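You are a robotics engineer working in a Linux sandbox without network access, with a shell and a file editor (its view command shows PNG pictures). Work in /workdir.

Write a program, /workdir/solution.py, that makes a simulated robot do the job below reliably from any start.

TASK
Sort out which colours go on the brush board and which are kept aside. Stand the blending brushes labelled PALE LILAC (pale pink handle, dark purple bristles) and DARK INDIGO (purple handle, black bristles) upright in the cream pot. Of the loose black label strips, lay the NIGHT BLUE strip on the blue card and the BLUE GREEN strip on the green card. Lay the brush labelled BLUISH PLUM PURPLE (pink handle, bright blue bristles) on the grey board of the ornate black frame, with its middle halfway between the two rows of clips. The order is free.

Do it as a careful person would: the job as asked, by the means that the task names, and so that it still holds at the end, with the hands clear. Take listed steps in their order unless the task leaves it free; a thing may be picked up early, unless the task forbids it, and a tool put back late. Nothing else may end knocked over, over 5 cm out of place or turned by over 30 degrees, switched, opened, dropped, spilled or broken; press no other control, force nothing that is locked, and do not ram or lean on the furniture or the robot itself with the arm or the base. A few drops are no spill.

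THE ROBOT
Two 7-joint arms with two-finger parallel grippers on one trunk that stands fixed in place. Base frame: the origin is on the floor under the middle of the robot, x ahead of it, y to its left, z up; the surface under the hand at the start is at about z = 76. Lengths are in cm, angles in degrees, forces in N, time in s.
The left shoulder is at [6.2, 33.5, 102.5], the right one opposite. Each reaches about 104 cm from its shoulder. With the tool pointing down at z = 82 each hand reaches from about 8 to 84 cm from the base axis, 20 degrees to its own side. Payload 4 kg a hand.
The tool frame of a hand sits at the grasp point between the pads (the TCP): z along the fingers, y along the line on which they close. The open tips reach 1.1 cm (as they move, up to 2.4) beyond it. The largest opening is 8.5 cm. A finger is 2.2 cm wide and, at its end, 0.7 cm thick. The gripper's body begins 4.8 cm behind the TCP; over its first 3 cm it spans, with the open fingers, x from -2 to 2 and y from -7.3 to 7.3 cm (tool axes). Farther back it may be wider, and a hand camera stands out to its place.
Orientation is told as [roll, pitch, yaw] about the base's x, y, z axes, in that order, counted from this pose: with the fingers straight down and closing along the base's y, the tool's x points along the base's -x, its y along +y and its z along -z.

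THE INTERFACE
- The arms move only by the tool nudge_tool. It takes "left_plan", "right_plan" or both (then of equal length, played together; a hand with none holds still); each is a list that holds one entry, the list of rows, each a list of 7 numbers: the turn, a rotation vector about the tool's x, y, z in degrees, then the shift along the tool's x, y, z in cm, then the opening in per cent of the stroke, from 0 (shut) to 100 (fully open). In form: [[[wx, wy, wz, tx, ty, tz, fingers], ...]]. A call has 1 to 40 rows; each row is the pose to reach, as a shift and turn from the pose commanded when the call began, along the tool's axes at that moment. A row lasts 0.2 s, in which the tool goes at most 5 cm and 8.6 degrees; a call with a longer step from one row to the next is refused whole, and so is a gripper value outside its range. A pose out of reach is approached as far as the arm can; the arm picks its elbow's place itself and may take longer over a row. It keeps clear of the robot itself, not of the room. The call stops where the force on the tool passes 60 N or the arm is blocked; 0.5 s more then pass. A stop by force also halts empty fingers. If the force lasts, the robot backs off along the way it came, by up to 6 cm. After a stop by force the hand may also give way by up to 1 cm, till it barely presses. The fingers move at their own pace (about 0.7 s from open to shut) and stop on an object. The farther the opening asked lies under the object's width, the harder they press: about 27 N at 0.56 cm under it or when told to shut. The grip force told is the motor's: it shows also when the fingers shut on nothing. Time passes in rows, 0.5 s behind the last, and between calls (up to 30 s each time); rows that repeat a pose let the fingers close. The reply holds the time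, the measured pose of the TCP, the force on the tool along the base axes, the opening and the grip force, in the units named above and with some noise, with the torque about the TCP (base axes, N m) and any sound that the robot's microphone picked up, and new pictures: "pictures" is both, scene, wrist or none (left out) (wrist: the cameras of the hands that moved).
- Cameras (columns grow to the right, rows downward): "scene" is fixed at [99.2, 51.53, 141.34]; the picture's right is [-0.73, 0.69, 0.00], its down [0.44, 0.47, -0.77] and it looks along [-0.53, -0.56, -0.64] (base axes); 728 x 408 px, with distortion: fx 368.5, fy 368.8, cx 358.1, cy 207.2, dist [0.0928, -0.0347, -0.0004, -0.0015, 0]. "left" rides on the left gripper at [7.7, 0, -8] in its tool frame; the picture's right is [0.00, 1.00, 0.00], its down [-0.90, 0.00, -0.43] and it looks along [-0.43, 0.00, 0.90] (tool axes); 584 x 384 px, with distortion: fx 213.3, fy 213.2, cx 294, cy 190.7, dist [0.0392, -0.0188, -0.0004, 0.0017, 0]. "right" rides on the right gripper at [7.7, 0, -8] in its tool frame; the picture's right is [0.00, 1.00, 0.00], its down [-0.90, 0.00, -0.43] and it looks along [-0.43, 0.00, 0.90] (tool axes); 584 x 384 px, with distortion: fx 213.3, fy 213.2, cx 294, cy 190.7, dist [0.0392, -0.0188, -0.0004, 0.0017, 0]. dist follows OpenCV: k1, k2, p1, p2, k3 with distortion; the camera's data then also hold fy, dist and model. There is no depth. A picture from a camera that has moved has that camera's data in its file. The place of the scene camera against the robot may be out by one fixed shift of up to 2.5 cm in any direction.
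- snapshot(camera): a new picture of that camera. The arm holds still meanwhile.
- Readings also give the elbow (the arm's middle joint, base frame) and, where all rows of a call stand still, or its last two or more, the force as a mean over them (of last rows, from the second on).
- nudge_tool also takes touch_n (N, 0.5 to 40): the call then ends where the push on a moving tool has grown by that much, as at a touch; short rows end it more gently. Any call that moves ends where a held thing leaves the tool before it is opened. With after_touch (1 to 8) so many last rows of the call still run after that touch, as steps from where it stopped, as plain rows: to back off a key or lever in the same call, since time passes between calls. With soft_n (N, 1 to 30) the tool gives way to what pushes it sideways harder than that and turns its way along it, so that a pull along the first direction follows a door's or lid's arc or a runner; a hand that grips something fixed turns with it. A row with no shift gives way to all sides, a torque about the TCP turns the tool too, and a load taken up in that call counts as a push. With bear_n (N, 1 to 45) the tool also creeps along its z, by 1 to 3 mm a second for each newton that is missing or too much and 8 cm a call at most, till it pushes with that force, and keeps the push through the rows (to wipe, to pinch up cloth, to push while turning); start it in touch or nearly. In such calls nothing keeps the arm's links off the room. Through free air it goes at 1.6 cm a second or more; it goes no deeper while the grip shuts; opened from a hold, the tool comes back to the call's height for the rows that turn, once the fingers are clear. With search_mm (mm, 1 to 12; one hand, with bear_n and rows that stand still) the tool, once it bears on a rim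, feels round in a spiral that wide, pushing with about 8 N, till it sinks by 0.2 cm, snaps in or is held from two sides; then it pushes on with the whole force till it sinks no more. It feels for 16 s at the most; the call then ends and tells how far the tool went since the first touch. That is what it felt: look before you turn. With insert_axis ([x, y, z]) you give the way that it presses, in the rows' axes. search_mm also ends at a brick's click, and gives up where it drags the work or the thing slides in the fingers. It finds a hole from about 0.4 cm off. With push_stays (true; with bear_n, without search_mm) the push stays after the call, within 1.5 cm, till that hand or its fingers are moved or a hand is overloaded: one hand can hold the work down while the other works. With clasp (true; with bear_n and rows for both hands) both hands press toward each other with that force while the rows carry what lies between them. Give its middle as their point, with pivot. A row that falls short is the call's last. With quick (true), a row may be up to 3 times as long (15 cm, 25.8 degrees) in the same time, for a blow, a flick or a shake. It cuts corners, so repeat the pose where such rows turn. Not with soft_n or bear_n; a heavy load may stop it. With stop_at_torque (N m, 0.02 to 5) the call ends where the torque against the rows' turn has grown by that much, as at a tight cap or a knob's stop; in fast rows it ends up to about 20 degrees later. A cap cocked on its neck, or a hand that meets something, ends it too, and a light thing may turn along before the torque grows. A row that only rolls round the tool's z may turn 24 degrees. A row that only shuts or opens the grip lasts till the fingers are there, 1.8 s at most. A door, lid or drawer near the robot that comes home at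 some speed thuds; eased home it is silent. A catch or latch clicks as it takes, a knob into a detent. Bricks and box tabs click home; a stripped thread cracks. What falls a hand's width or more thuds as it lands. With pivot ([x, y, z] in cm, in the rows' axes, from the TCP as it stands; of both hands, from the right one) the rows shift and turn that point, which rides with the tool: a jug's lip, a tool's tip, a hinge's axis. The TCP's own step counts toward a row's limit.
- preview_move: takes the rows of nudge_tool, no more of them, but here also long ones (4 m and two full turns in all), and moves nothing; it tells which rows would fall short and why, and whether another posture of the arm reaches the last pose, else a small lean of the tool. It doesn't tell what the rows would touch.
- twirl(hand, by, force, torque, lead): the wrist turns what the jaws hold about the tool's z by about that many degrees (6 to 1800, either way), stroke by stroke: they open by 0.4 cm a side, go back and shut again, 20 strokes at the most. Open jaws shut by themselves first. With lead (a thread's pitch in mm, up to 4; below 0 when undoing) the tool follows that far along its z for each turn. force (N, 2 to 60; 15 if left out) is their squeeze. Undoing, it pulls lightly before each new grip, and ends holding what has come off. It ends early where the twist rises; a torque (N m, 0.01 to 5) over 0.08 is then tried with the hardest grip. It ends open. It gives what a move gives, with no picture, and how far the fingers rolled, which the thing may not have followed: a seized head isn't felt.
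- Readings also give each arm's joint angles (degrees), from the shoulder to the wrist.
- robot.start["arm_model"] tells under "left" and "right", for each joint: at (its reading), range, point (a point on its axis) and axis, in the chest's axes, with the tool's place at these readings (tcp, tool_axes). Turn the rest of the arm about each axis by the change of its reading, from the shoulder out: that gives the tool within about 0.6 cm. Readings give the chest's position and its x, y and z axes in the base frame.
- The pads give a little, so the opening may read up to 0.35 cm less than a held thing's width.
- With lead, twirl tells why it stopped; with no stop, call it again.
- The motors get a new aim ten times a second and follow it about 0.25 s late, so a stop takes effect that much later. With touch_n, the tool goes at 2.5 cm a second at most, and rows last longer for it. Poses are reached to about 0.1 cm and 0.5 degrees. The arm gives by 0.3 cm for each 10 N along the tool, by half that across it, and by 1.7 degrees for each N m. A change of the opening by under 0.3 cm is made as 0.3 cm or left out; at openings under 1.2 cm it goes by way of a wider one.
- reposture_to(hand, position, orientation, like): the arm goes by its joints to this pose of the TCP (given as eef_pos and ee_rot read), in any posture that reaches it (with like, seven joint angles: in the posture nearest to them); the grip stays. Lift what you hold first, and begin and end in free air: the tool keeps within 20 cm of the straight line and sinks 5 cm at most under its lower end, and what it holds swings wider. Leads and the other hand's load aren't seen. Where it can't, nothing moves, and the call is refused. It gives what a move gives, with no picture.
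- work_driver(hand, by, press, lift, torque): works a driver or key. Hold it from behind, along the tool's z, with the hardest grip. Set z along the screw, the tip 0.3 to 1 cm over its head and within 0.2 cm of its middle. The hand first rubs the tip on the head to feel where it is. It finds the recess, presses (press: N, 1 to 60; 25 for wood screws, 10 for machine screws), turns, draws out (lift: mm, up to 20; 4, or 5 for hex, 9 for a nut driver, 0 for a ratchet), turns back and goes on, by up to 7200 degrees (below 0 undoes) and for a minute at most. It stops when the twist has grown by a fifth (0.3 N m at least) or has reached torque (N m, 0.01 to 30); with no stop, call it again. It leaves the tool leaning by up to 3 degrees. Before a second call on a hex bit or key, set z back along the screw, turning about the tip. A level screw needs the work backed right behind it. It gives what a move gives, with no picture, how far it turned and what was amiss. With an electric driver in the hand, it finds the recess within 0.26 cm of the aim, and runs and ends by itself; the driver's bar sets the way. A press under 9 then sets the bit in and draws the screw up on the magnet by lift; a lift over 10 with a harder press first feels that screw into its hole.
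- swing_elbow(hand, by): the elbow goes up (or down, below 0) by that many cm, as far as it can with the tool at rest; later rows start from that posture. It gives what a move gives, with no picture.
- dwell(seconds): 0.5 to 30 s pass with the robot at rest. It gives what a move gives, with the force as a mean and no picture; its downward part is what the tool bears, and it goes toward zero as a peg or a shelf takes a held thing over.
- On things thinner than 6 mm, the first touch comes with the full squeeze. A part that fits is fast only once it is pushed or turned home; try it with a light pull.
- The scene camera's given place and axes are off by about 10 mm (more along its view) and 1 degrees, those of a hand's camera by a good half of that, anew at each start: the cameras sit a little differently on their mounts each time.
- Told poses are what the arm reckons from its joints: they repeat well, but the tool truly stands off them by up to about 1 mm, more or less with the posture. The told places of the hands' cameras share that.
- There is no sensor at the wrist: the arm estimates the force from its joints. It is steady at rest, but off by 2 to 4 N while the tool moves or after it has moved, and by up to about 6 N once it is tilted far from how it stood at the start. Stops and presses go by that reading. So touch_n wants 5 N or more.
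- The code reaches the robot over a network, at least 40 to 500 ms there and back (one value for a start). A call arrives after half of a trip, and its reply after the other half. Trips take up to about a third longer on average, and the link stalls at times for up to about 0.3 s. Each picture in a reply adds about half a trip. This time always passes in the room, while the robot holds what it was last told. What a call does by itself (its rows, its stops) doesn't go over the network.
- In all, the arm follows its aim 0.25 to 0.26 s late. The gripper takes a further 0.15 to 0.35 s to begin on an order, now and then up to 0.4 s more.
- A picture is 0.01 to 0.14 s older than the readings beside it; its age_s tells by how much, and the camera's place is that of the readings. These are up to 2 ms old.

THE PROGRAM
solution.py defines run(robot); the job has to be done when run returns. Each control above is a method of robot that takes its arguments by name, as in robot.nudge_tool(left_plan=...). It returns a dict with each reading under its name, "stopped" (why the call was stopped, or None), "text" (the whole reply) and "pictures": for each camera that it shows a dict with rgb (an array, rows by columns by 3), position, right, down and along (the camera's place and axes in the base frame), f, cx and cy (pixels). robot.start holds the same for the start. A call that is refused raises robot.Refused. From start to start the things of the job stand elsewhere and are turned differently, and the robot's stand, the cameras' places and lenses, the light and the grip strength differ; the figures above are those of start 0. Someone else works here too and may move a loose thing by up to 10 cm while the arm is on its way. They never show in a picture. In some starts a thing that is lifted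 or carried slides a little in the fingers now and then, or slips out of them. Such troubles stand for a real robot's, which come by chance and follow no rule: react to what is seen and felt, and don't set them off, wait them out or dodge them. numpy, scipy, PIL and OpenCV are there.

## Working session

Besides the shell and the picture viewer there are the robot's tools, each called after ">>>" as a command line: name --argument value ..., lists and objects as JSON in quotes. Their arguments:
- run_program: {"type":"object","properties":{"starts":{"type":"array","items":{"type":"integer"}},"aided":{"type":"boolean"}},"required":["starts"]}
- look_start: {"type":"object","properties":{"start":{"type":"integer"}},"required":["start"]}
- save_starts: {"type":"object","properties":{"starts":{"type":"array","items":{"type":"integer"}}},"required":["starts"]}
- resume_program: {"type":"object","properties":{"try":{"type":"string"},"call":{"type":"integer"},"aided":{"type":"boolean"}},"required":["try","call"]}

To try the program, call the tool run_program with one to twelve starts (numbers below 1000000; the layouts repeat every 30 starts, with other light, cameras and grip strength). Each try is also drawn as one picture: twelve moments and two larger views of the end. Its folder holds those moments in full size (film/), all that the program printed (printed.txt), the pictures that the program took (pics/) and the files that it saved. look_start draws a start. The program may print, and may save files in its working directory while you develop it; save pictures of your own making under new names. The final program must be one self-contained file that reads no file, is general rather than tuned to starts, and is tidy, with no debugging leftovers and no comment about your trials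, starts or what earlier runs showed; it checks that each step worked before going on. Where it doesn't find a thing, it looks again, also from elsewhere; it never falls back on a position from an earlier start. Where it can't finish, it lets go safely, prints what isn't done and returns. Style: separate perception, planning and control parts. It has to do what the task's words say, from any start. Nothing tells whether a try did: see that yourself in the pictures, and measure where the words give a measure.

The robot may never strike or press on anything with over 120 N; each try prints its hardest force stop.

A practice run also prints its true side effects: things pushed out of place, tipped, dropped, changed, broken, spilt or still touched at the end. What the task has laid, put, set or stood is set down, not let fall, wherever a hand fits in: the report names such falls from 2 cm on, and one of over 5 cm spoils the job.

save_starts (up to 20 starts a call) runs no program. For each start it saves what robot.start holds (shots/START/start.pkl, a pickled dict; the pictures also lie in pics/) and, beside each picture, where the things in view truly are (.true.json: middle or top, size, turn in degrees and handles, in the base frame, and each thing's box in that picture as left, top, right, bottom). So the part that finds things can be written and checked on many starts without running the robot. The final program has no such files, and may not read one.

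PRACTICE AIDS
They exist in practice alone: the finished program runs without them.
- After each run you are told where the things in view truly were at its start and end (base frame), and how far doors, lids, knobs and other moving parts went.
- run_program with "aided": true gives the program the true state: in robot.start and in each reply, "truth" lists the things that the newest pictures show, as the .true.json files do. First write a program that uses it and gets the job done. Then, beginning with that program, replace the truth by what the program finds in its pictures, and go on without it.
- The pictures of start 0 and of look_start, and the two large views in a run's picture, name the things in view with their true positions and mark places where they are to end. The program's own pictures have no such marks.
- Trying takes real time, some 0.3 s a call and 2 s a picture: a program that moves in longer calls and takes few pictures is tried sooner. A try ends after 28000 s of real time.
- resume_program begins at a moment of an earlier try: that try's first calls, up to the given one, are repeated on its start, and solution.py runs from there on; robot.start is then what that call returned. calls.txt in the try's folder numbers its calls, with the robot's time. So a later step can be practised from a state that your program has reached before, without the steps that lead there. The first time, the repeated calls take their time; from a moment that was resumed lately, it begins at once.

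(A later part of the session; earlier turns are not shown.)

```bash
cd /workdir && cat src/d_things.py
```

```text
# ======================================================================
# Perception: things
# ======================================================================


@dataclass(frozen=True)
class Colour:
    """Ranges of hue, saturation and value."""

    hue: tuple
    saturation: tuple
    value: tuple

    def covers(self, rgb):
        hue, saturation, value = np.moveaxis(cv2.cvtColor(np.float32(rgb), cv2.COLOR_RGB2HSV), -1, 0)
        return (((hue - self.hue[0]) % 360 <= self.hue[1] - self.hue[0])
                & (saturation >= self.saturation[0]) & (saturation <= self.saturation[1])
                & (value >= self.value[0]) & (value <= self.value[1]))


PINK = Colour((285, 335), (0.08, 0.45), (0.45, 2.0))
PURPLE = Colour((240, 285), (0.2, 1.0), (0.25, 2.0))
DARK_PURPLE = Colour((285, 345), (0.28, 0.8), (0.15, 0.6))
BLACK = Colour((0, 360), (0.0, 0.45), (0.0, 0.38))
BRIGHT_BLUE = Colour((205, 230), (0.55, 1.0), (0.4, 1.2))
CARD_BLUE = Colour((185, 213), (0.08, 0.35), (0.45, 1.4))
CARD_GREEN = Colour((85, 135), (0.11, 0.45), (0.4, 1.3))
SHADED_CREAM = Colour((25, 80), (0.05, 0.27), (0.1, 0.75))
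TABLE_WHITE = Colour((0, 360), (0.0, 0.08), (0.62, 2.0))

BRUSH_LENGTH = 14.9
HANDLE_OUTLINE = np.array([  # place along the brush from its middle, and half the width there
    [-7.45, -7.15, -6.45, -5.45, -4.15, -2.95, -1.95, -0.95, 0.05, 1.55, 3.55],
    [0.1, 0.42, 0.68, 0.87, 0.95, 0.88, 0.73, 0.53, 0.4, 0.3, 0.3]])
HANDLE_HEIGHT = 0.5
FOOT = np.array([-BRUSH_LENGTH / 2, 0.0, HANDLE_HEIGHT])
NECK = np.array([2.0, 0.0, HANDLE_HEIGHT])
HEAD = np.array([5.6, 0.0, 1.5])
STRIP_WIDTH = 0.9
STRIP_Z = TABLE_Z + 0.12
LETTER_HEIGHT = 0.47
LETTER_PITCH = 0.415
POT_RADIUS = 4.45
POT_WALL = 0.35
RIM_Z = TABLE_Z + 10.0
POT_FLOOR_Z = TABLE_Z + 0.6
BOARD_Z = TABLE_Z + 0.9


@dataclass(eq=False)
class Thing:
    """Something seen: its middle, the bearing of its length, and how well it matched."""

    middle: np.ndarray
    direction: float
    size: tuple
    score: float = 0.0

    @property
    def pose(self):
        return Pose(self.middle, turn(UP, self.direction))

    def corners(self, margin=0.0):
        half = np.array([*self.size, 0.0]) / 2 + [margin, margin, 0.0]
        return self.pose.to_base(half * [[1, 1, 0], [-1, 1, 0], [-1, -1, 0], [1, -1, 0]])

    def depth_of(self, points):
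        """How far the points lie inside the outline; below zero, outside it."""
        return (np.array(self.size) / 2 - np.abs(self.pose.to_local(points)[..., :2])).min(axis=-1)

    def adjusted(self, along=0.0, across=0.0, degrees=0.0):
        return replace(self, middle=self.pose.to_base([along, across, 0.0]), direction=self.direction + degrees)


@dataclass(eq=False)
class Board(Thing):
    """The grey board; the lane is the part between its two rows of clips, and runs along them."""

    lane: Thing = None


def coincide(first, second, within):
    """Whether two sightings have their ends in the same places, either way round."""
    turned = abs(np.sin(np.radians(first.direction - second.direction))) * first.size[0] / 2
    return max(ground_distance(first.middle, second.middle), turned) < within


def grid(half_length, half_width, step, z=0.0):
    x, y = np.meshgrid(*(step * np.arange(-round(h / step), round(h / step) + 1) for h in (half_length, half_width)))
    return np.stack([x, y, np.full_like(x, z)], axis=-1)


def peaks(top, response, least, apart):
    """The cells (row, column) where the response peaks, the strongest first."""
    highest = ndimage.maximum_filter(response, 2 * int(apart / top.step) + 1)
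    cells = np.argwhere((response >= highest) & (response > least))
    return sorted(map(tuple, cells), key=lambda cell: -response[cell])


def pattern_peaks(top, image, pattern, radius, directions, least):
    """Middles and directions at which a pattern of weights fits the top view's image."""
    offsets = grid(radius, radius, top.step)
    best, best_direction = np.zeros_like(image), np.zeros_like(image)
    for direction in directions:
        response = cv2.filter2D(image, -1, pattern(offsets @ turn(UP, direction)), borderType=cv2.BORDER_CONSTANT)
        best_direction[response > best] = direction
        np.maximum(best, response, out=best)
    return [(top.points[cell], float(best_direction[cell])) for cell in peaks(top, best, least, 0.6)[:40]]


def balanced(inside, outside):
    return np.float32(inside / inside.sum() - outside / outside.sum())


def refined(thing, rate):
    """The thing shifted and turned a little, to where it rates best."""
    simplex = np.vstack([np.zeros(3), np.diag([0.3, 0.15, 2.0])])
    best = optimize.minimize(lambda x: -rate(thing.adjusted(*x)), simplex[0], method="Nelder-Mead",
                             bounds=[(-1.5, 1.5), (-1.5, 1.5), (-10, 10)],
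                             options={"initial_simplex": simplex, "xatol": 0.02, "fatol": 1e-3})
    return replace(thing.adjusted(*best.x), score=-best.fun)


def distinct(things, margin):
    """The things, best first, without those whose middle lies on a better one."""
    kept = []
    for thing in sorted(things, key=lambda thing: -thing.score):
        if all(other.depth_of(thing.middle) < margin for other in kept):
            kept.append(thing)
    return kept


def best_of(things):
    return max(things, key=lambda thing: thing.score, default=None)


# ---------------------------------------------------------------- brushes

def handle_tint(rgb):
    """How pink or purple the colours are, from 0 to 1."""
    return ramp(np.minimum(rgb[..., 2], (rgb[..., 0] + rgb[..., 2]) / 2) - rgb[..., 1], 0.04, 0.14)


def handle_pattern(points):
    along, across = points[..., 0], np.abs(points[..., 1])
    beyond = np.maximum(across - np.interp(along, *HANDLE_OUTLINE), FOOT[0] - along)
    label = (across < 0.5) & (along > -7.1) & (along < -0.2)
    weight = (along < 3.3) * np.where(along > -0.5, 2.0, 1.0)
    return balanced(ramp(beyond, 0.1, -0.1) * ~label * weight, ramp(np.abs(beyond - 0.4), 0.35, 0.15) * weight ** 2)


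@functools.lru_cache(maxsize=None)
def find_handles(view, floor):
    """All brushes with a pink or purple handle, taken to lie at the height `floor`."""
    points = grid(8.4, 1.8, 0.1, HANDLE_HEIGHT)
    weights = handle_pattern(points)
    points, weights = points[weights != 0][None], weights[weights != 0]

    def rate(brush):
        colours, seen = view.sample(brush.pose.to_base(points))
        return float(np.sum(weights * handle_tint(colours) * seen))

    top = TopView(view, floor + HANDLE_HEIGHT, 0.2)
    rough = pattern_peaks(top, handle_tint(top.rgb) * top.seen, handle_pattern, 8.4, range(0, 360, 4), 0.25)
    rough = [Thing(at_height(middle, floor), direction, (BRUSH_LENGTH, 2.6)) for middle, direction in rough]
    fitted = [refined(brush, rate) for brush in rough]
    return [brush for brush in distinct(fitted, 0.3)
            if brush.score > 0.3 and view.sees(brush.pose.to_base(np.linspace(FOOT, HEAD, 8)))]


def has_handle(view, brush, colour):
    colours, _ = view.sample(brush.pose.to_base(grid(5.0, 0.4, 0.1, HANDLE_HEIGHT) - [2.0, 0.0, 0.0]))
    tint = handle_tint(colours)
    return np.sum(tint * colour.covers(colours)) > 0.5 * np.sum(tint)


def bristle_share(view, brush, colour):
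    colours, _ = view.sample(brush.pose.to_base(grid(1.3, 0.9, 0.1) + HEAD))
    return float(colour.covers(colours).mean())


def find_brush(view, floor, handle, bristles):
    return best_of(replace(brush, score=brush.score * share) for brush in find_handles(view, floor)
                   if has_handle(view, brush, handle) and (share := bristle_share(view, brush, bristles)) > 0.35)


# ---------------------------------------------------------------- strips

def strip_pattern(points):
    along, beyond = np.abs(points[..., 0]) < 2.8, np.abs(points[..., 1]) - STRIP_WIDTH / 2
    return balanced(ramp(beyond, 0.05, -0.1) * along, ramp(np.abs(beyond - 0.3), 0.3, 0.15) * along)


def measure_strip(view, strip):
    """The strip fitted to its long edges and its ends, or None if it is no loose black strip."""
    edges = np.array([[(x, y, 0.0) for x in np.linspace(-2.6, 2.6, 40)] for y in (-0.54, 0.54, -0.36, 0.36)])

    def edge_contrast(fit):
        grey = view.sample(fit.pose.to_base(edges))[0].mean(axis=(1, 2))
        return float(grey[:2].mean() - grey[2:].mean())

    strip, step = refined(strip, edge_contrast), 0.025
    points = grid(7.0, 0.33, step)
    profile = ndimage.gaussian_filter1d(view.sample(strip.pose.to_base(points))[0].mean(axis=2).min(axis=0), 2)
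    beside = view.sample(strip.pose.to_base(edges[:2] * [1.0, 1.35, 1.0]))[0]
    ground, centre = np.median(beside.mean(axis=2)), len(profile) // 2
    black = np.median(profile[centre - 80:centre + 80])
    plain = (beside.mean(axis=2) > 0.55) & (np.ptp(beside, axis=2) < 0.26) & (handle_tint(beside) < 0.1)
    if black > 0.72 * ground or plain.mean() < 0.6:
        return None
    runs, _ = ndimage.label(ndimage.binary_closing(profile < (ground + black) / 2, iterations=4))
    if not runs[centre]:
        return None
    slope, ends = np.gradient(profile), []
    for cell, sign in zip(np.flatnonzero(runs == runs[centre])[[0, -1]], (-1, 1)):
        near = slice(max(cell - 8, 0), cell + 9)
        ends.append(np.average(points[0, near, 0], weights=np.maximum(sign * slope[near], 1e-6) ** 2))
    strip = replace(strip.adjusted(along=np.mean(ends)), size=(ends[1] - ends[0], STRIP_WIDTH))
    colour = view.sample(strip.pose.to_base(grid(2.0, 0.3, 0.1)))[0].mean(axis=(0, 1))
    return strip if 4.5 < strip.size[0] < 9.5 and np.ptp(colour) < 0.16 and view.sees(strip.corners(0.2)) else None


@functools.lru_cache(maxsize=None)
def find_strips(view):
    """All loose black strips, whatever they read."""
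    top = TopView(view, STRIP_Z, 0.15)
    ground = cv2.morphologyEx(top.grey, cv2.MORPH_CLOSE, disc(1.2 / top.step))
    dark = ramp(top.grey / np.maximum(ground, 0.01), 0.9, 0.6) * (ground > 0.5) * top.seen
    dark *= np.ptp(top.rgb, axis=2) < 0.2
    rough = pattern_peaks(top, dark, strip_pattern, 3.2, range(0, 180, 6), 0.5)
    strips = [measure_strip(view, Thing(middle, direction, (6.0, STRIP_WIDTH))) for middle, direction in rough]
    return distinct([strip for strip in strips if strip], 0.0)


def strip_in_fingers(view):
    """Whether a dark band arches from one fingertip to the other."""
    across, sag = np.meshgrid(np.linspace(-0.7, 0.7, 40), np.arange(-2.5, 2.0, 0.1))
    arches = np.stack([0.0 * sag, across * view.opening / 2, tip_reach(view.opening) + sag * (1 - across ** 2)], axis=-1)
    colours, _ = view.sample(view.tool.to_base(arches))
    return bool(np.max(np.mean(colours.max(axis=2) < 0.6, axis=1)) > 0.8)


@functools.lru_cache(maxsize=None)
def lettering(text, width, step):
    """The text drawn as on a strip, and the columns that each of its words takes."""
    canvas, starts = np.zeros((160, 90 * len(text)), np.uint8), [0]
    for word in text.split():
        cv2.putText(canvas, word, (starts[-1] + 6, 120), cv2.FONT_HERSHEY_COMPLEX, 3.0, 255, 4)
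        starts.append(np.flatnonzero(canvas.any(axis=0))[-1] + 12)
    x, y, w, h = cv2.boundingRect(canvas)
    size, margin = (round(width / step), round(LETTER_HEIGHT / step)), round(0.25 / step)
    ink = cv2.resize(np.float32(canvas[y:y + h, x:x + w]) / 255, size, interpolation=cv2.INTER_AREA)
    cuts = [0, *(margin + (start - x) * size[0] // w for start in starts[1:-1]), None]
    return np.pad(ink, [(round(0.05 / step),) * 2, (margin,) * 2]), list(map(slice, cuts, cuts[1:]))


def printed_face(view, strip, step):
    """The strip's face as a grey picture, straightened where the strip curls."""
    points = grid(strip.size[0] / 2 - 0.3, 0.36, step)

    def grey(across):
        return view.sample(strip.pose.to_base(points + [0.0, across, 0.0]))[0].mean(axis=2)

    fit = ndimage.gaussian_filter1d(grey(0.56) + grey(-0.56) - grey(0.36) - grey(-0.36), 0.2 / step, axis=1)
    along, across = points[0, :, 0], points[:, 0, 1]
    points[..., 1] += np.polyval(np.polyfit(along, across[fit.argmax(axis=0)], 2), along)
    return grey(0.0)[::-1]


def reads_as(view, strip, text):
    """How well the worst word of the text matches the strip's print, from -1 to 1."""
    step = 0.025

    def strokes(image, blur):
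        smooth = ndimage.gaussian_filter(image, blur / step, mode="nearest")
        return smooth - ndimage.gaussian_filter1d(smooth, 0.3 / step, axis=1, mode="nearest")

    printed = strokes(np.pad(printed_face(view, strip, step), [(0, 0), (12, 12)], mode="edge"), 0.025)
    blur = 0.9 * view.camera.to_local(strip.middle)[2] / view.focal[0]
    matches = [(-1.0, -1.0)]
    for stretch, image in itertools.product(np.arange(0.94, 1.065, 0.012), (printed, cv2.flip(printed, -1))):
        ink, words = lettering(text, stretch * LETTER_PITCH * len(text), step)
        if ink.shape[1] <= image.shape[1]:
            ink = strokes(ink, blur)
            _, whole, _, (x, y) = cv2.minMaxLoc(cv2.matchTemplate(image, ink, cv2.TM_CCOEFF_NORMED))
            under = image[y:y + ink.shape[0], x:x + ink.shape[1]]
            matches.append((whole, min(np.corrcoef(under[:, w].ravel(), ink[:, w].ravel())[0, 1] for w in words)))
    return float(max(matches)[1])


# ---------------------------------------------------------------- cards, pot and board

def rectangle_round(top, cells):
    middle, (length, width), direction = cv2.minAreaRect(np.float32(cells))
    if length < width:
        length, width, direction = width, length, direction + 90.0
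    return Thing(top.to_base(middle), direction, (length * top.step, width * top.step), len(cells) * top.step ** 2)


def find_card(view, colour):
    top = TopView(view, TABLE_Z, 0.15)
    mask = np.uint8(colour.covers(cv2.GaussianBlur(top.rgb, (0, 0), 1.5)) & top.seen)
    mask = cv2.morphologyEx(mask, cv2.MORPH_OPEN, disc(0.6 / top.step))
    mask = cv2.morphologyEx(mask, cv2.MORPH_CLOSE, disc(1.0 / top.step))
    cards = [rectangle_round(top, cells) for cells in top.blobs(mask > 0, 60.0)]
    return best_of(card for card in cards if card.size[0] < 20.0 and card.score > 0.75 * np.prod(card.size))


def card_is_there(view, card, colour):
    """Whether the colour ends along the card's outline, as far as that is seen."""
    points = card.pose.to_base(grid(card.size[0] / 2 + 2.0, card.size[1] / 2 + 2.0, 0.2))
    colours, seen = view.sample(points)
    coloured, depth = colour.covers(cv2.blur(colours, (3, 3))), card.depth_of(points)
    inside, outside = seen & (np.abs(depth - 1.3) < 0.7), seen & (depth < -0.6)
    return np.sum(inside & ~coloured) <= 0.2 * inside.sum() and np.sum(outside & coloured) <= 0.15 * outside.sum()


def rim_contrast(view, pot):
    """By how much most of the rim that is seen is brighter than the pot's inside."""
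    ring = np.array([heading(angle) for angle in range(0, 360, 4)])
    radii = POT_RADIUS - POT_WALL + np.array([0.2, 0.08, -0.12, -0.3])
    colours, seen = view.sample(pot.middle + radii[:, None, None] * ring)
    contrast = np.sort((np.array([0.5, 0.5, -0.5, -0.5]) @ colours.mean(axis=2))[seen.all(axis=0)])
    return float(contrast[len(contrast) // 8:-len(contrast) // 4].mean()) if len(contrast) > 6 else 0.0


def find_pot(view):
    """The pot, with the middle of its rim."""
    top = TopView(view, RIM_Z, 0.15)
    cream = np.float32(SHADED_CREAM.covers(cv2.GaussianBlur(top.rgb, (0, 0), 1.5)) & top.seen)
    radius = np.linalg.norm(grid(5.0, 5.0, top.step), axis=2) - (POT_RADIUS - POT_WALL)
    filled = cv2.filter2D(cream, -1, np.float32(radius < 0) / np.sum(radius < 0))
    edged = cv2.filter2D(top.grey, -1, balanced(np.abs(radius - 0.17) < 0.17, np.abs(radius + 0.25) < 0.2))
    rough = [Thing(top.points[cell], 0.0, (2 * POT_RADIUS,) * 2)
             for cell in peaks(top, edged * (filled > 0.35), 0.08, 1.0)[:4]]
    pot = best_of(refined(pot, functools.partial(rim_contrast, view)) for pot in rough)
    return pot if pot and pot.score > 0.14 else None


def pot_is_there(view, pot):
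    """Whether the rim shows about where it should, for a view in which the hand hides most of it."""
    return max(rim_contrast(view, pot.adjusted(x, y)) for x, y, _ in grid(0.45, 0.45, 0.15).reshape(-1, 3)) > 0.06


def leaning_axes(towards, lean, back):
    """Axes of a brush on its foot that leans one way and turns its back another (or the same)."""
    return turn(heading(towards + 90.0), lean) @ turn(UP, back) @ turn([0, 1, 0], -90.0)


def find_standing_brush(view, pot, handle, bristles):
    """The pose of a brush that stands on the pot's floor and rests on its rim, or None."""
    inner = POT_RADIUS - POT_WALL - 0.3
    feet = grid(inner, inner, 0.5).reshape(-1, 3)
    feet = at_height(pot.middle, POT_FLOOR_Z) + feet[np.linalg.norm(feet, axis=1) < inner]
    best_score, best = 0.3, None
    for azimuth in range(0, 360, 5):
        ups = unit(pot.middle + inner * heading(azimuth) - feet)
        stems = feet[:, None] + np.r_[0.2, 7.0:11.0:0.3][:, None] * ups[:, None]
        tufts = (feet + (HEAD - FOOT)[0] * ups)[:, None] + grid(1.5, 1.5, 0.5).reshape(-1, 3) @ view.camera.R.T
        stem, seen = view.sample(stems)
        scores = (handle.covers(stem) & seen).mean(axis=1) * ramp(bristles.covers(view.sample(tufts)[0]).mean(axis=1), -0.3, 0.5)
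        k = np.argmax(scores)
        if scores[k] > best_score:
            axes = leaning_axes(bearing(ups[k]), np.degrees(np.arccos(ups[k, 2])), azimuth)
            best_score, best = scores[k], pose_with(FOOT, feet[k], axes)
    return best


def find_lane(view, board):
    step = 0.1
    points = grid(board.size[0] / 2 - 1.5, board.size[1] / 2 - 1.5, step)
    colours, seen = view.sample(board.pose.to_base(points))
    grey = np.uint8(np.clip(150 * cv2.GaussianBlur(colours.mean(axis=2), (0, 0), 1.0), 0, 255))
    marks = ramp(np.float32(cv2.absdiff(grey, cv2.medianBlur(grey, 51))), 8.0, 35.0) * seen
    lanes = []
    for axis, places in enumerate((points[0, :, 0], points[:, 0, 1])):
        bands = [band.sum(axis=axis) * step for band in np.array_split(marks, 5, axis=axis)]
        counts = np.median(ndimage.gaussian_filter1d(bands, 0.6 / step, mode="constant"), axis=0)
        first = np.argmax(counts)
        second = np.argmax(counts * (np.abs(places - places[first]) > 6.0))
        between = counts[min(first, second):max(first, second) + 1]
        middle = board.pose.to_base(np.eye(3)[axis] * (places[first] + places[second]) / 2)
        size = board.size[1 - axis], abs(places[first] - places[second])
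        lanes.append(Thing(at_height(middle, BOARD_Z), board.direction + 90.0 * (1 - axis), size,
                           counts[second] - 2 * np.median(between)))
    return best_of(lane for lane in lanes if lane.score > 0.2)


def find_board(view):
    """The biggest patch that the black frame runs round, if it has two rows of clips."""
    top = TopView(view, BOARD_Z + 0.6, 0.2)
    black = cv2.morphologyEx(np.uint8(top.grey < 0.4) & top.seen, cv2.MORPH_CLOSE, disc(0.6 / top.step))
    black = cv2.morphologyEx(black, cv2.MORPH_OPEN, disc(0.9 / top.step))
    patches = [rectangle_round(top, cells) for cells in top.blobs(black == 0, 400.0, whole=False)]

    def framed(patch):
        corners = patch.corners(1.0)
        colours, seen = view.sample(np.linspace(corners, np.roll(corners, 1, axis=0), 20))
        return np.mean((colours.mean(axis=2) < 0.4) & seen) > 0.55

    patch = best_of(patch for patch in patches if patch.size[0] < 50.0 and framed(patch))
    lane = patch and find_lane(view, patch)
    return lane and Board(**vars(patch), lane=lane)
```

```bash
cd /workdir && cat src/e_scene.py src/g_kin.py src/h_plan.py
```

```text
# ======================================================================
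# Perception: what is known of the scene
# ======================================================================

READING_DISTANCE = 11.5
LEGIBLE_DEPTH = 14.5
FAIR_READING = 0.48


@dataclass(frozen=True)
class Brush:
    name: str
    handle: Colour
    bristles: Colour
    look_distance = 21.0

    def find(self, view, scene):
        brush = self._find_at(view, scene, TABLE_Z)
        if brush and BOARD in scene.things and scene.things[BOARD].depth_of(brush.middle) > 0.0:
            return self._find_at(view, scene, BOARD_Z)
        return brush

    def _find_at(self, view, scene, floor):
        """By its colours; one that has fallen on its bristles, as the handle that is no other brush's."""
        brush = find_brush(view, floor, self.handle, self.bristles)
        if brush or self not in scene.handled:
            return brush
        return best_of(brush for brush in find_handles(view, floor)
                       if brush.score > 0.5 and has_handle(view, brush, self.handle) and not scene.is_other(brush, self))


@dataclass(frozen=True)
class Strip:
    name: str
    look_distance = 16.0

    def find(self, view, scene):
        """Finds a strip again that has been read before."""
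        if self not in scene.things:
            return None
        alike = [strip for strip in find_strips(view)
                 if abs(strip.size[0] - scene.things[self].size[0]) < 0.45 and not scene.is_other(strip, self)]
        return max(alike, key=lambda strip: reads_as(view, strip, self.name) + strip.score, default=None)


@dataclass(frozen=True)
class Card:
    name: str
    colour: Colour
    look_distance = 28.0

    def find(self, view, scene):
        return find_card(view, self.colour)


@dataclass(frozen=True)
class Landmark:
    name: str
    finder: Callable
    look_distance: float

    def find(self, view, scene):
        return self.finder(view)


POT = Landmark("cream pot", find_pot, 20.0)
BOARD = Landmark("grey board", find_board, 36.0)


def name_strips(readings):
    """The strip that reads best as each item, from (strip, {item: match}) for every close view of a strip."""
    ranked = []
    for strip, matches in readings:
        same = [other_matches for other, other_matches in readings if coincide(strip, other, 1.2)]
        ranked += [(np.mean([each[item] for each in same]), item, strip) for item in matches]
    named = {}
    for match, item, strip in sorted(ranked, key=lambda entry: -entry[0]):
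        if match > FAIR_READING and item not in named and not any(coincide(strip, other, 1.2) for other in named.values()):
            named[item] = strip
    return named


class Scene:
    """The latest sighting of each item, the other brushes and strips, and where the table is bare."""

    STEP = 0.25

    def __init__(self):
        self.things = {}
        self.standing = {}
        self.handled = set()
        self.bystanders = []
        self.cells = plane_points(WORK_AREA, TABLE_Z, self.STEP)
        self.bare = np.zeros(self.cells.shape[:2], bool)

    def note(self, item, thing):
        self.things[item] = thing
        self.bystanders = [other for other in self.bystanders if not coincide(thing, other, 1.2)]

    def note_moved(self, item, pose):
        self.things[item] = replace(self.things[item], middle=pose.p, direction=bearing(pose.R[:, 0]))

    def note_view(self, view):
        """Keep track of what the hands must stay clear of."""
        top = TopView(view, TABLE_Z, self.STEP, WORK_AREA)
        steep = top.seen & (unit(view.camera.p - self.cells)[..., 2] > 0.62)
        self.bare[steep] = TABLE_WHITE.covers(cv2.blur(top.rgb, (3, 3)))[steep]
        if view.camera.p[2] > RIM_Z + 10.0 and (pot := find_pot(view)):
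            if POT not in self.things or ground_distance(pot.middle, self.things[POT].middle) > 1.0:
                self.note(POT, pot)

    def note_survey(self, items, views):
        """Keep, for each item, what the nearest of the views that show it says."""
        for view in views:
            self.note_view(view)
            self.note_bystanders([thing for thing in find_handles(view, TABLE_Z) + find_strips(view)
                                  if unit(view.camera.p - thing.middle)[2] > 0.7])
        for item in items:
            sightings = [(np.linalg.norm(view.camera.p - thing.middle), thing)
                         for view in views if (thing := item.find(view, self))]
            if sightings:
                self.note(item, min(sightings, key=lambda sighting: sighting[0])[1])

    def note_bystanders(self, things):
        self.bystanders += [thing for thing in distinct(things, 0.0) if not self.is_other(thing, None)]

    def is_other(self, thing, item):
        """Whether the thing lies just where something other than the item is known to lie."""
        known = self.bystanders + [other for key, other in self.things.items() if key != item]
        return any(other.size[1] == thing.size[1] and coincide(thing, other, 1.2) for other in known)


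# ======================================================================
# Planning
# ======================================================================


@dataclass
class Posture:
    joints: np.ndarray
    ease: float


class ArmModel:
    """Closed-form postures of a shoulder-elbow-wrist arm, with the elbow up."""

    SWIVELS = np.radians(np.arange(-30.0, 66.0, 5.0))
    STRETCH_RESERVE = 0.5
    TRUNK_CLEARANCE = 14.0

    def __init__(self, start, side):
        model = start["arm_model"][side]
        points = np.array(list(model["point"]) + [model["tcp"]], float)
        axes, tool = unit(model["axis"]), np.array(model["tool_axes"], float).T
        for j, reading in enumerate(model["at"]):
            undo = turn(axes[j], -reading)
            points[j + 1:] = (points[j + 1:] - points[j]) @ undo.T + points[j]
            axes[j + 1:] = axes[j + 1:] @ undo.T
            tool = undo @ tool
        self.shoulder = at_height(points[0], points[1, 2]) + start["chest position"]
        self.upper, self.fore, self.hand = np.diff(points[[1, 3, 5, 7], 2])
        self.signs = np.sign(axes[:, 1] + axes[:, 2])
        self.tool_at_zero = tool
        self.limits = np.array(model["range"], float)
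        self.limits[5, 0] = 5.0  # a straight wrist may flip over
        self.outward = np.sign(self.shoulder[1])
        self.barred = []

    def poses_at(self, joints):
        angles, frames, points = np.radians(joints * self.signs), Rotation.identity(len(joints)), self.shoulder
        for k, length in enumerate((self.upper, self.fore, self.hand)):
            frames = frames * Rotation.from_euler("ZY", angles[:, 2 * k:2 * k + 2])
            points = points + frames.apply(length * UP)
        frames = frames * Rotation.from_euler("Z", angles[:, 6:])
        return list(map(Pose, points, frames.as_matrix() @ self.tool_at_zero))

    def posture(self, pose):
        """The posture farthest from the joints' ends, or None if out of reach."""
        span = pose.p - self.hand * pose.R[:, 2] - self.shoulder
        length = np.linalg.norm(span)
        if not self.upper - self.fore < length < self.upper + self.fore - self.STRETCH_RESERVE:
            return None
        if np.hypot(*(self.shoulder + span)[:2]) < self.TRUNK_CLEARANCE:
            return None
        if any(np.all(np.less(pose.gap_to(barred), (2.0, 10.0))) for barred in self.barred):
            return None
        along = span / length
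        above = unit(UP - along * along[2])
        aside = self.outward * np.cross(above, along)
        foot = (self.upper ** 2 + length ** 2 - self.fore ** 2) / (2 * length)
        ring = np.outer(np.cos(self.SWIVELS), above) + np.outer(np.sin(self.SWIVELS), aside)
        elbows = foot * along + np.sqrt(self.upper ** 2 - foot ** 2) * ring
        frames, joints = Rotation.identity(len(elbows)), []
        for link in (unit(elbows), unit(span - elbows), pose.R[:, 2].copy()):
            v = frames.apply(link, inverse=True)
            pair = np.c_[np.arctan2(v[:, 1], v[:, 0]), np.arccos(np.clip(v[:, 2], -1, 1))]
            frames = frames * Rotation.from_euler("ZY", pair)
            joints.append(pair)
        v = frames.apply(pose.R @ self.tool_at_zero[0], inverse=True)
        joints = np.degrees(np.c_[np.hstack(joints), np.arctan2(v[:, 1], v[:, 0])]) * self.signs
        room = np.minimum(joints - self.limits[:, 0], self.limits[:, 1] - joints).min(axis=1)
        ease = np.minimum(room, min(25.0, 8.0 + 3.0 * (self.upper + self.fore - length)))
        ease -= 0.15 * np.abs(np.degrees(self.SWIVELS) - 15.0)
        ease[(room < 3.0) | (elbows[:, 2] < 0.0)] = -np.inf
        best = np.argmax(ease)
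        return Posture(joints[best], ease[best]) if np.isfinite(ease[best]) else None

    def ease(self, *poses):
        """The least ease of these poses; minus infinity if one is out of reach."""
        least = np.inf
        for pose in poses:
            posture = self.posture(pose)
            if posture is None:
                return -np.inf
            least = min(least, posture.ease)
        return least

    def lifted(self, pose, by):
        """The pose raised straight up, or swung up where the arm can't do that."""
        return pose.raised(by) if self.posture(pose.raised(by)) else self.swung_up(pose, by)

    def swung_up(self, pose, by):
        """The pose turned about the shoulder till it is so much higher."""
        arm = pose.p - self.shoulder
        before, after = np.degrees(np.arcsin(np.clip((arm[2] + np.array([0.0, by])) / np.linalg.norm(arm), -1, 1)))
        swing = turn(unit(np.cross(arm, UP)), after - before)
        return Pose(self.shoulder + swing @ arm, swing @ pose.R)


# ---------------------------------------------------------------- shapes and obstacles

LOW_THING_Z = TABLE_Z + 3.3
UNKNOWN_THING_Z = TABLE_Z + 6.5
FRAME_WIDTH = 11.0
CLEARANCE = 1.2


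def hand_points(opening):
    """Points all over the gripper, its camera and the wrist, in the tool frame."""
    points = []
    for back in np.r_[0.0:7.0:1.0, 7.0:30.0:2.5]:
        depth = np.interp(back, [0, 3.5, 4.5, 9, 12], [1.1, 1.1, 2.0, 2.0, 4.5])
        width = min(opening / 2 + np.interp(back, [0, 2, 4.5, 7, 10], [0.7, 1.0, 1.6, 3.5, 6.0]), 7.3)
        points.append(np.array([depth, width, 0.0]) * grid(1, 1, 1.0) + [0.0, 0.0, tip_reach(opening) - back])
    points += [CAMERA_ON_TOOL + np.array([2.5, 4.5, 1.0]) * grid(1, 1, 1.0, z) for z in (-3.5, 1.2)]
    return np.reshape(points, (-1, 3))


def brush_points():
    """Points all over a brush, in its own frame."""
    handle = [(x, side * np.interp(x, *HANDLE_OUTLINE), z)
              for x in np.linspace(FOOT[0], 3.5, 12) for side in (-1, 1) for z in (0.1, 0.9)]
    head = [(HEAD[0] + 1.85 * x, 1.3 * y, z)
            for x, y, _ in map(heading, range(0, 360, 45)) for z in (0.1, 1.1, 2.1)]
    return np.array(handle + head)


def strip_points(strip):
    """Points on a strip that arches between the fingertips, in its own frame."""
    along = np.linspace(-1.0, 1.0, 7)
    return np.array([(u * strip.size[0] / 2, y, 1.5 * (1 - u * u)) for u in along for y in (-0.8, 0.8)])


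class Obstacles:
    """How high things may stand on the table, as far as the scene tells."""

    def __init__(self, scene):
        self.cells, self.step = scene.cells, scene.STEP
        unknown = cv2.morphologyEx(np.uint8(~scene.bare), cv2.MORPH_OPEN, disc(1.7 / self.step))
        tops, taken = np.where(unknown, UNKNOWN_THING_Z, TABLE_Z), ~scene.bare
        for item, thing in [*scene.things.items(), *((None, other) for other in scene.bystanders)]:
            depth = thing.depth_of(self.cells)
            if isinstance(item, Card):
                tops[depth > -0.8] = TABLE_Z
            elif item is BOARD:
                tops[(depth > -FRAME_WIDTH) & (tops > TABLE_Z) | (depth > 0.0)] = LOW_THING_Z
            elif thing.size[0] == BRUSH_LENGTH:
                tops[depth > -1.2] = LOW_THING_Z
            taken |= depth > 0.0
        self.tops = ndimage.maximum_filter(tops, int(2.0 / self.step))
        patches, _ = ndimage.label(ndimage.distance_transform_edt(~taken) * self.step > 1.0)
        table = patches == 1 + np.argmax(np.bincount(patches.ravel(), minlength=2)[1:])
        self.room = ndimage.distance_transform_edt(np.pad(table, 1))[1:-1, 1:-1] * self.step
        self.pot = scene.things.get(POT)
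        self.standing = np.reshape([pose.to_base(brush_points()) for pose in scene.standing.values()], (-1, 3))

    def _under(self, values, points):
        cells = (np.asarray(points)[:, 1::-1] - self.cells[0, 0, 1::-1]) / self.step
        return ndimage.map_coordinates(values, cells.T, order=0, mode="nearest")

    def room_round(self, points):
        """How far the table is bare round all of these points."""
        return self._under(self.room, points).min()

    def lift_over_pot(self, points, margin):
        """How far the points have to rise to pass the pot, and what stands in it, by this margin."""
        if self.pot is None:
            return 0.0
        top, radius = (RIM_Z + 6.0, POT_RADIUS + 2.0) if len(self.standing) else (RIM_Z, POT_RADIUS)
        near = np.linalg.norm(points[:, :2] - self.pot.middle[:2], axis=1) < radius + margin
        return np.max(top + 2 * CLEARANCE - points[near, 2], initial=0.0)

    def lift_for(self, points, pot_margin):
        """How far the points have to rise to be in free air."""
        floor = np.maximum(self._under(self.tops, points) + CLEARANCE, LOW_THING_Z)
        return max(np.max(floor - points[:, 2]), self.lift_over_pot(points, pot_margin))

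    def gap_to_standing(self, points):
        return spatial.distance.cdist(points, self.standing).min(initial=np.inf)


# ---------------------------------------------------------------- routes and looks

def plan_route(model, start, goal, body, obstacles, pot_margin):
    """Poses from start to goal, as the joints would go, lifted over what is in the way."""
    postures = [model.posture(pose) for pose in (start, goal)]
    if not all(postures):
        return None
    shift, angle = start.gap_to(goal)
    if shift < 12.0 and angle < 30.0 and abs(postures[0].joints[6] - postures[1].joints[6]) < 90.0:
        poses = [start.towards(goal, share) for share in np.linspace(0.0, 1.0, 2 + int(shift / 3.0))]
    else:
        fine = model.poses_at(np.linspace(postures[0].joints, postures[1].joints, 150))
        effort = np.cumsum([0.0] + [np.max(np.divide(a.gap_to(b), (3.0, 6.5))) for a, b in zip(fine, fine[1:])])
        marks = np.searchsorted(effort, np.linspace(0.0, effort[-1], 2 + int(effort[-1]))[1:-1])
        poses = [start, *(fine[mark] for mark in marks), goal]
    heights = np.linspace(start.p[2], goal.p[2], len(poses))
    poses = [model.lifted(pose, z - pose.p[2]) for pose, z in zip(poses, heights)]
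    lifts = np.array([obstacles.lift_for(pose.to_base(body), pot_margin) for pose in poses])
    floors = ndimage.maximum_filter1d(np.where(lifts > 0.0, heights + lifts, 0.0), 5, mode="nearest")
    floors = np.minimum(np.maximum.accumulate(floors), np.maximum.accumulate(floors[::-1])[::-1])
    route = [model.lifted(pose, max(floor - pose.p[2], 0.0)) for pose, floor in zip(poses, floors)]
    return route[int(floors[0] <= start.p[2]):] + [goal]


def plan_look(model, joints, outline, distance, body, obstacles, lowest_angle=30.0):
    """A pose from which the camera sees the outline, as near and as squarely as can be.

    Angles in the picture count from the fingers' direction towards the fingertips.
    """
    for reach in distance * np.array([1.0, 1.15, 1.35, 1.6, 2.0]):
        options = []
        for facing, pitch, aim in itertools.product(range(0, 360, 20), range(-20, 50, 10), (-5, 4, 13)):
            spot = CAMERA_ON_TOOL + reach * turn([0, 1, 0], -aim)[:, 2]
            pose = pose_with(spot, outline.mean(axis=0), tool_axes(facing, pitch))
            rays = pose.to_local(outline) - CAMERA_ON_TOOL
            angles = np.degrees(np.arctan2(-rays[:, 0], rays[:, 2]))
            if angles.min() < -13.0 or angles.max() > lowest_angle or obstacles.lift_for(pose.to_base(body), 5.0) > 0:
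                continue
            if posture := model.posture(pose):
                way = np.abs(posture.joints - joints).max()
                options.append((min(posture.ease, 15.0) - 0.8 * abs(pitch - aim) - 0.08 * way, pose))
        if options:
            return max(options, key=lambda option: option[0])[1]
    return None


def survey_poses(model):
    """Views over an arm's half of the table, turned against each other so that they calibrate its camera."""
    side = model.outward
    views = [((40, 22), 42, 195, 18), ((56, 12), 30, -90, 5), ((62, 18), 36, 0, 22), ((54, 12), 30, 70, 20)]
    return [pose_with(CAMERA_ON_TOOL, (x, side * y, TABLE_Z + height), tool_axes(side * facing, pitch))
            for (x, y), height, facing, pitch in views]


def search_spots(near):
    """Spots all over the table, the nearest first."""
    spots = [np.array([x, y, TABLE_Z]) for x in (32.0, 54.0, 76.0) for y in (-39.0, -13.0, 13.0, 39.0)]
    return sorted(spots, key=lambda spot: ground_distance(spot, near))


# ---------------------------------------------------------------- grips and places

NECK_OPENING = 1.8
POT_OPENING = 1.4
GOOD_MERIT = 20.0
HOVER = 5.0
CARRY = 4.0
POT_HOVER = 17.0
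POT_RETREAT = 7.0
STRIP_SQUEEZE = 0.4
STANDING_TILT = 30.0
STANDING_LEAN = 7.0


@dataclass(eq=False)
class Grip:
    """The tool's pose in the frame of what it grips, and that thing's points in the tool's frame."""

    tool: Pose
    opening: float
    points: np.ndarray
    cost: float = 0.0

    def body(self):
        return np.vstack([hand_points(self.opening), self.points])


@dataclass(eq=False)
class Place:
    """A pose in which a thing may be put down."""

    pose: Pose
    cost: float = 0.0
    in_pot: bool = False


@dataclass(eq=False)
class Transfer:
    side: str
    grip: Grip
    place: Place
    merit: float


def brush_grip(tilt, reverse=False):
    """By the neck, the fingertips just off the table and tilted towards the handle."""
    axes = tool_axes(0.0, -tilt) @ turn(UP, 180.0 * reverse)
    tips = [min(NECK[0], NECK[0] - 0.1 - 0.025 * tilt), 0.0, 0.1 + FINGER_WIDTH / 2 * abs(np.sin(np.radians(tilt)))]
    tool = pose_with([0.0, 0.0, tip_reach(1.0)], tips, axes)
    return Grip(tool, NECK_OPENING, tool.to_local(brush_points()), 0.4 * abs(tilt) + 8.0 * reverse)


def laying_grips():
    return [brush_grip(tilt, reverse) for tilt in (0, -7, 7, -14, 14, -21) for reverse in (False, True)]


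def standing_grips():
    """Tilted so far that the gripper clears the rim while the brush stands on the pot's floor."""
    return [replace(brush_grip(STANDING_TILT), opening=POT_OPENING, cost=0.0)]


def strip_grips(strip):
    """By its two ends: it arches a little and springs flat again, where a pinch would crease it."""
    tips = tip_reach(strip.size[0] - STRIP_SQUEEZE) * UP
    tools = [pose_with(tips, (TABLE_Z - STRIP_Z) * UP, tool_axes(facing)) for facing in (90.0, -90.0)]
    return [Grip(tool, min(strip.size[0] + 0.9, FULL_OPENING), tool.to_local(strip_points(strip))) for tool in tools]


def card_places(card):
    return [Place(card.adjusted(along, 0.0, degrees).pose.at_height(STRIP_Z),
                  4.0 * abs(along) + 4.0 * abs(np.sin(np.radians(degrees))))
            for along in (0.0, -2.2, 2.2) for degrees in range(0, 360, 30)]


def lane_places(lane):
    """Along the rows of clips, rolled a little where the reach wants it."""
    return [Place(Pose(lane.middle + 1.3 * abs(np.sin(np.radians(roll))) * UP,
                       turn(UP, lane.direction + degrees) @ turn([1, 0, 0], roll)), 0.8 * abs(roll))
            for degrees in (0, 180) for roll in range(-24, 25, 4)]


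def pot_places(pot):
    """On the pot's floor, leaning slightly towards the wall beyond the fingers."""
    places = []
    for towards, aside in itertools.product(range(0, 360, 15), (0, -20, 20)):
        axes = leaning_axes(towards, STANDING_LEAN, towards + aside)
        foot = at_height(pot.middle, POT_FLOOR_Z) + (1.55 if aside else 1.7) * heading(towards)
        places.append(Place(pose_with(FOOT, foot, axes), 0.1 * abs(aside), in_pot=True))
    return places


def resting_places(thing, bound_for, obstacles):
    """Places where the thing could lie on bare table, the least out of its way first."""
    places = []
    for middle in obstacles.cells[::16, ::16][obstacles.room[::16, ::16] > 2.5]:
        way = ground_distance(middle, thing.middle) + 0.7 * ground_distance(middle, bound_for)
        for degrees in range(-120, 121, 30):
            pose = Pose(at_height(middle, STRIP_Z if thing.size[1] == STRIP_WIDTH else TABLE_Z),
                        turn(UP, thing.direction + degrees))
            room = obstacles.room_round(pose.to_base(grid(thing.size[0] / 2, 0.0, 1.5)[0]))
            if room > 2.5:
                places.append(Place(pose, 0.25 * way + 0.015 * abs(degrees) - min(room, 5.0)))
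    return sorted(places, key=lambda place: place.cost)


@functools.lru_cache(maxsize=4096)
def rate_place(model, grip, place, obstacles):
    """How well the arm gets a thing to this place, or from it; minus infinity if it can't."""
    tool = place.pose @ grip.tool
    if not place.in_pot:
        if obstacles.lift_over_pot(tool.to_base(grip.body), CLEARANCE) > 0.0:
            return -np.inf
        return min(model.ease(tool.raised(-1.0), tool.raised(HOVER)), 20.0) - place.cost
    ease = model.ease(tool, tool.raised(POT_HOVER), tool.backed(POT_RETREAT))
    if not np.isfinite(ease):
        return ease
    gap = min(obstacles.gap_to_standing(tool.raised(height).to_base(grip.body)) for height in range(0, 14, 2))
    return min(ease, 20.0) + 25.0 * min(gap - 1.1, 0.0) - place.cost if gap > 0.4 else -np.inf


def plan_place(model, start, grip, places, obstacles):
    """The best of the places for a thing that is held at `start`, with its merit."""
    best, origin = (-np.inf, None), model.posture(start)
    for place in places:
        merit = rate_place(model, grip, place, obstacles)
        if merit > best[0] and origin and (posture := model.posture(place.pose @ grip.tool)):
            merit -= 0.04 * np.abs(posture.joints - origin.joints).max()
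        if merit > best[0]:
            best = merit, place
    return best


def plan_transfer(models, lying, grips, places, obstacles):
    """The best arm, grip and place for moving a thing from the pose `lying`, or None."""
    transfers = []
    for (side, model), grip in itertools.product(models.items(), grips):
        picking = rate_place(model, grip, Place(lying), obstacles)
        if np.isfinite(picking):
            placing, place = plan_place(model, lying @ grip.tool, grip, places, obstacles)
            if place:
                transfers.append(Transfer(side, grip, place, picking + placing - grip.cost))
    return max(transfers, key=lambda transfer: transfer.merit, default=None)


def plan_staging(models, thing, first_grips, grips, places, obstacles):
    """A place on bare table to which the thing can be moved, and from which it can go on to one of the places."""
    options = []
    for stage in resting_places(thing, places[0].pose.p, obstacles):
        if onward := plan_transfer(models, stage.pose, grips, places, obstacles):
            if there := plan_transfer(models, thing.pose, first_grips, [stage], obstacles):
                options.append((there.merit + 1.5 * onward.merit + 3.0 * (there.side == onward.side), stage))
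        if len(options) >= 40:
            break
    return max(options, key=lambda option: option[0])[1] if options else None
```

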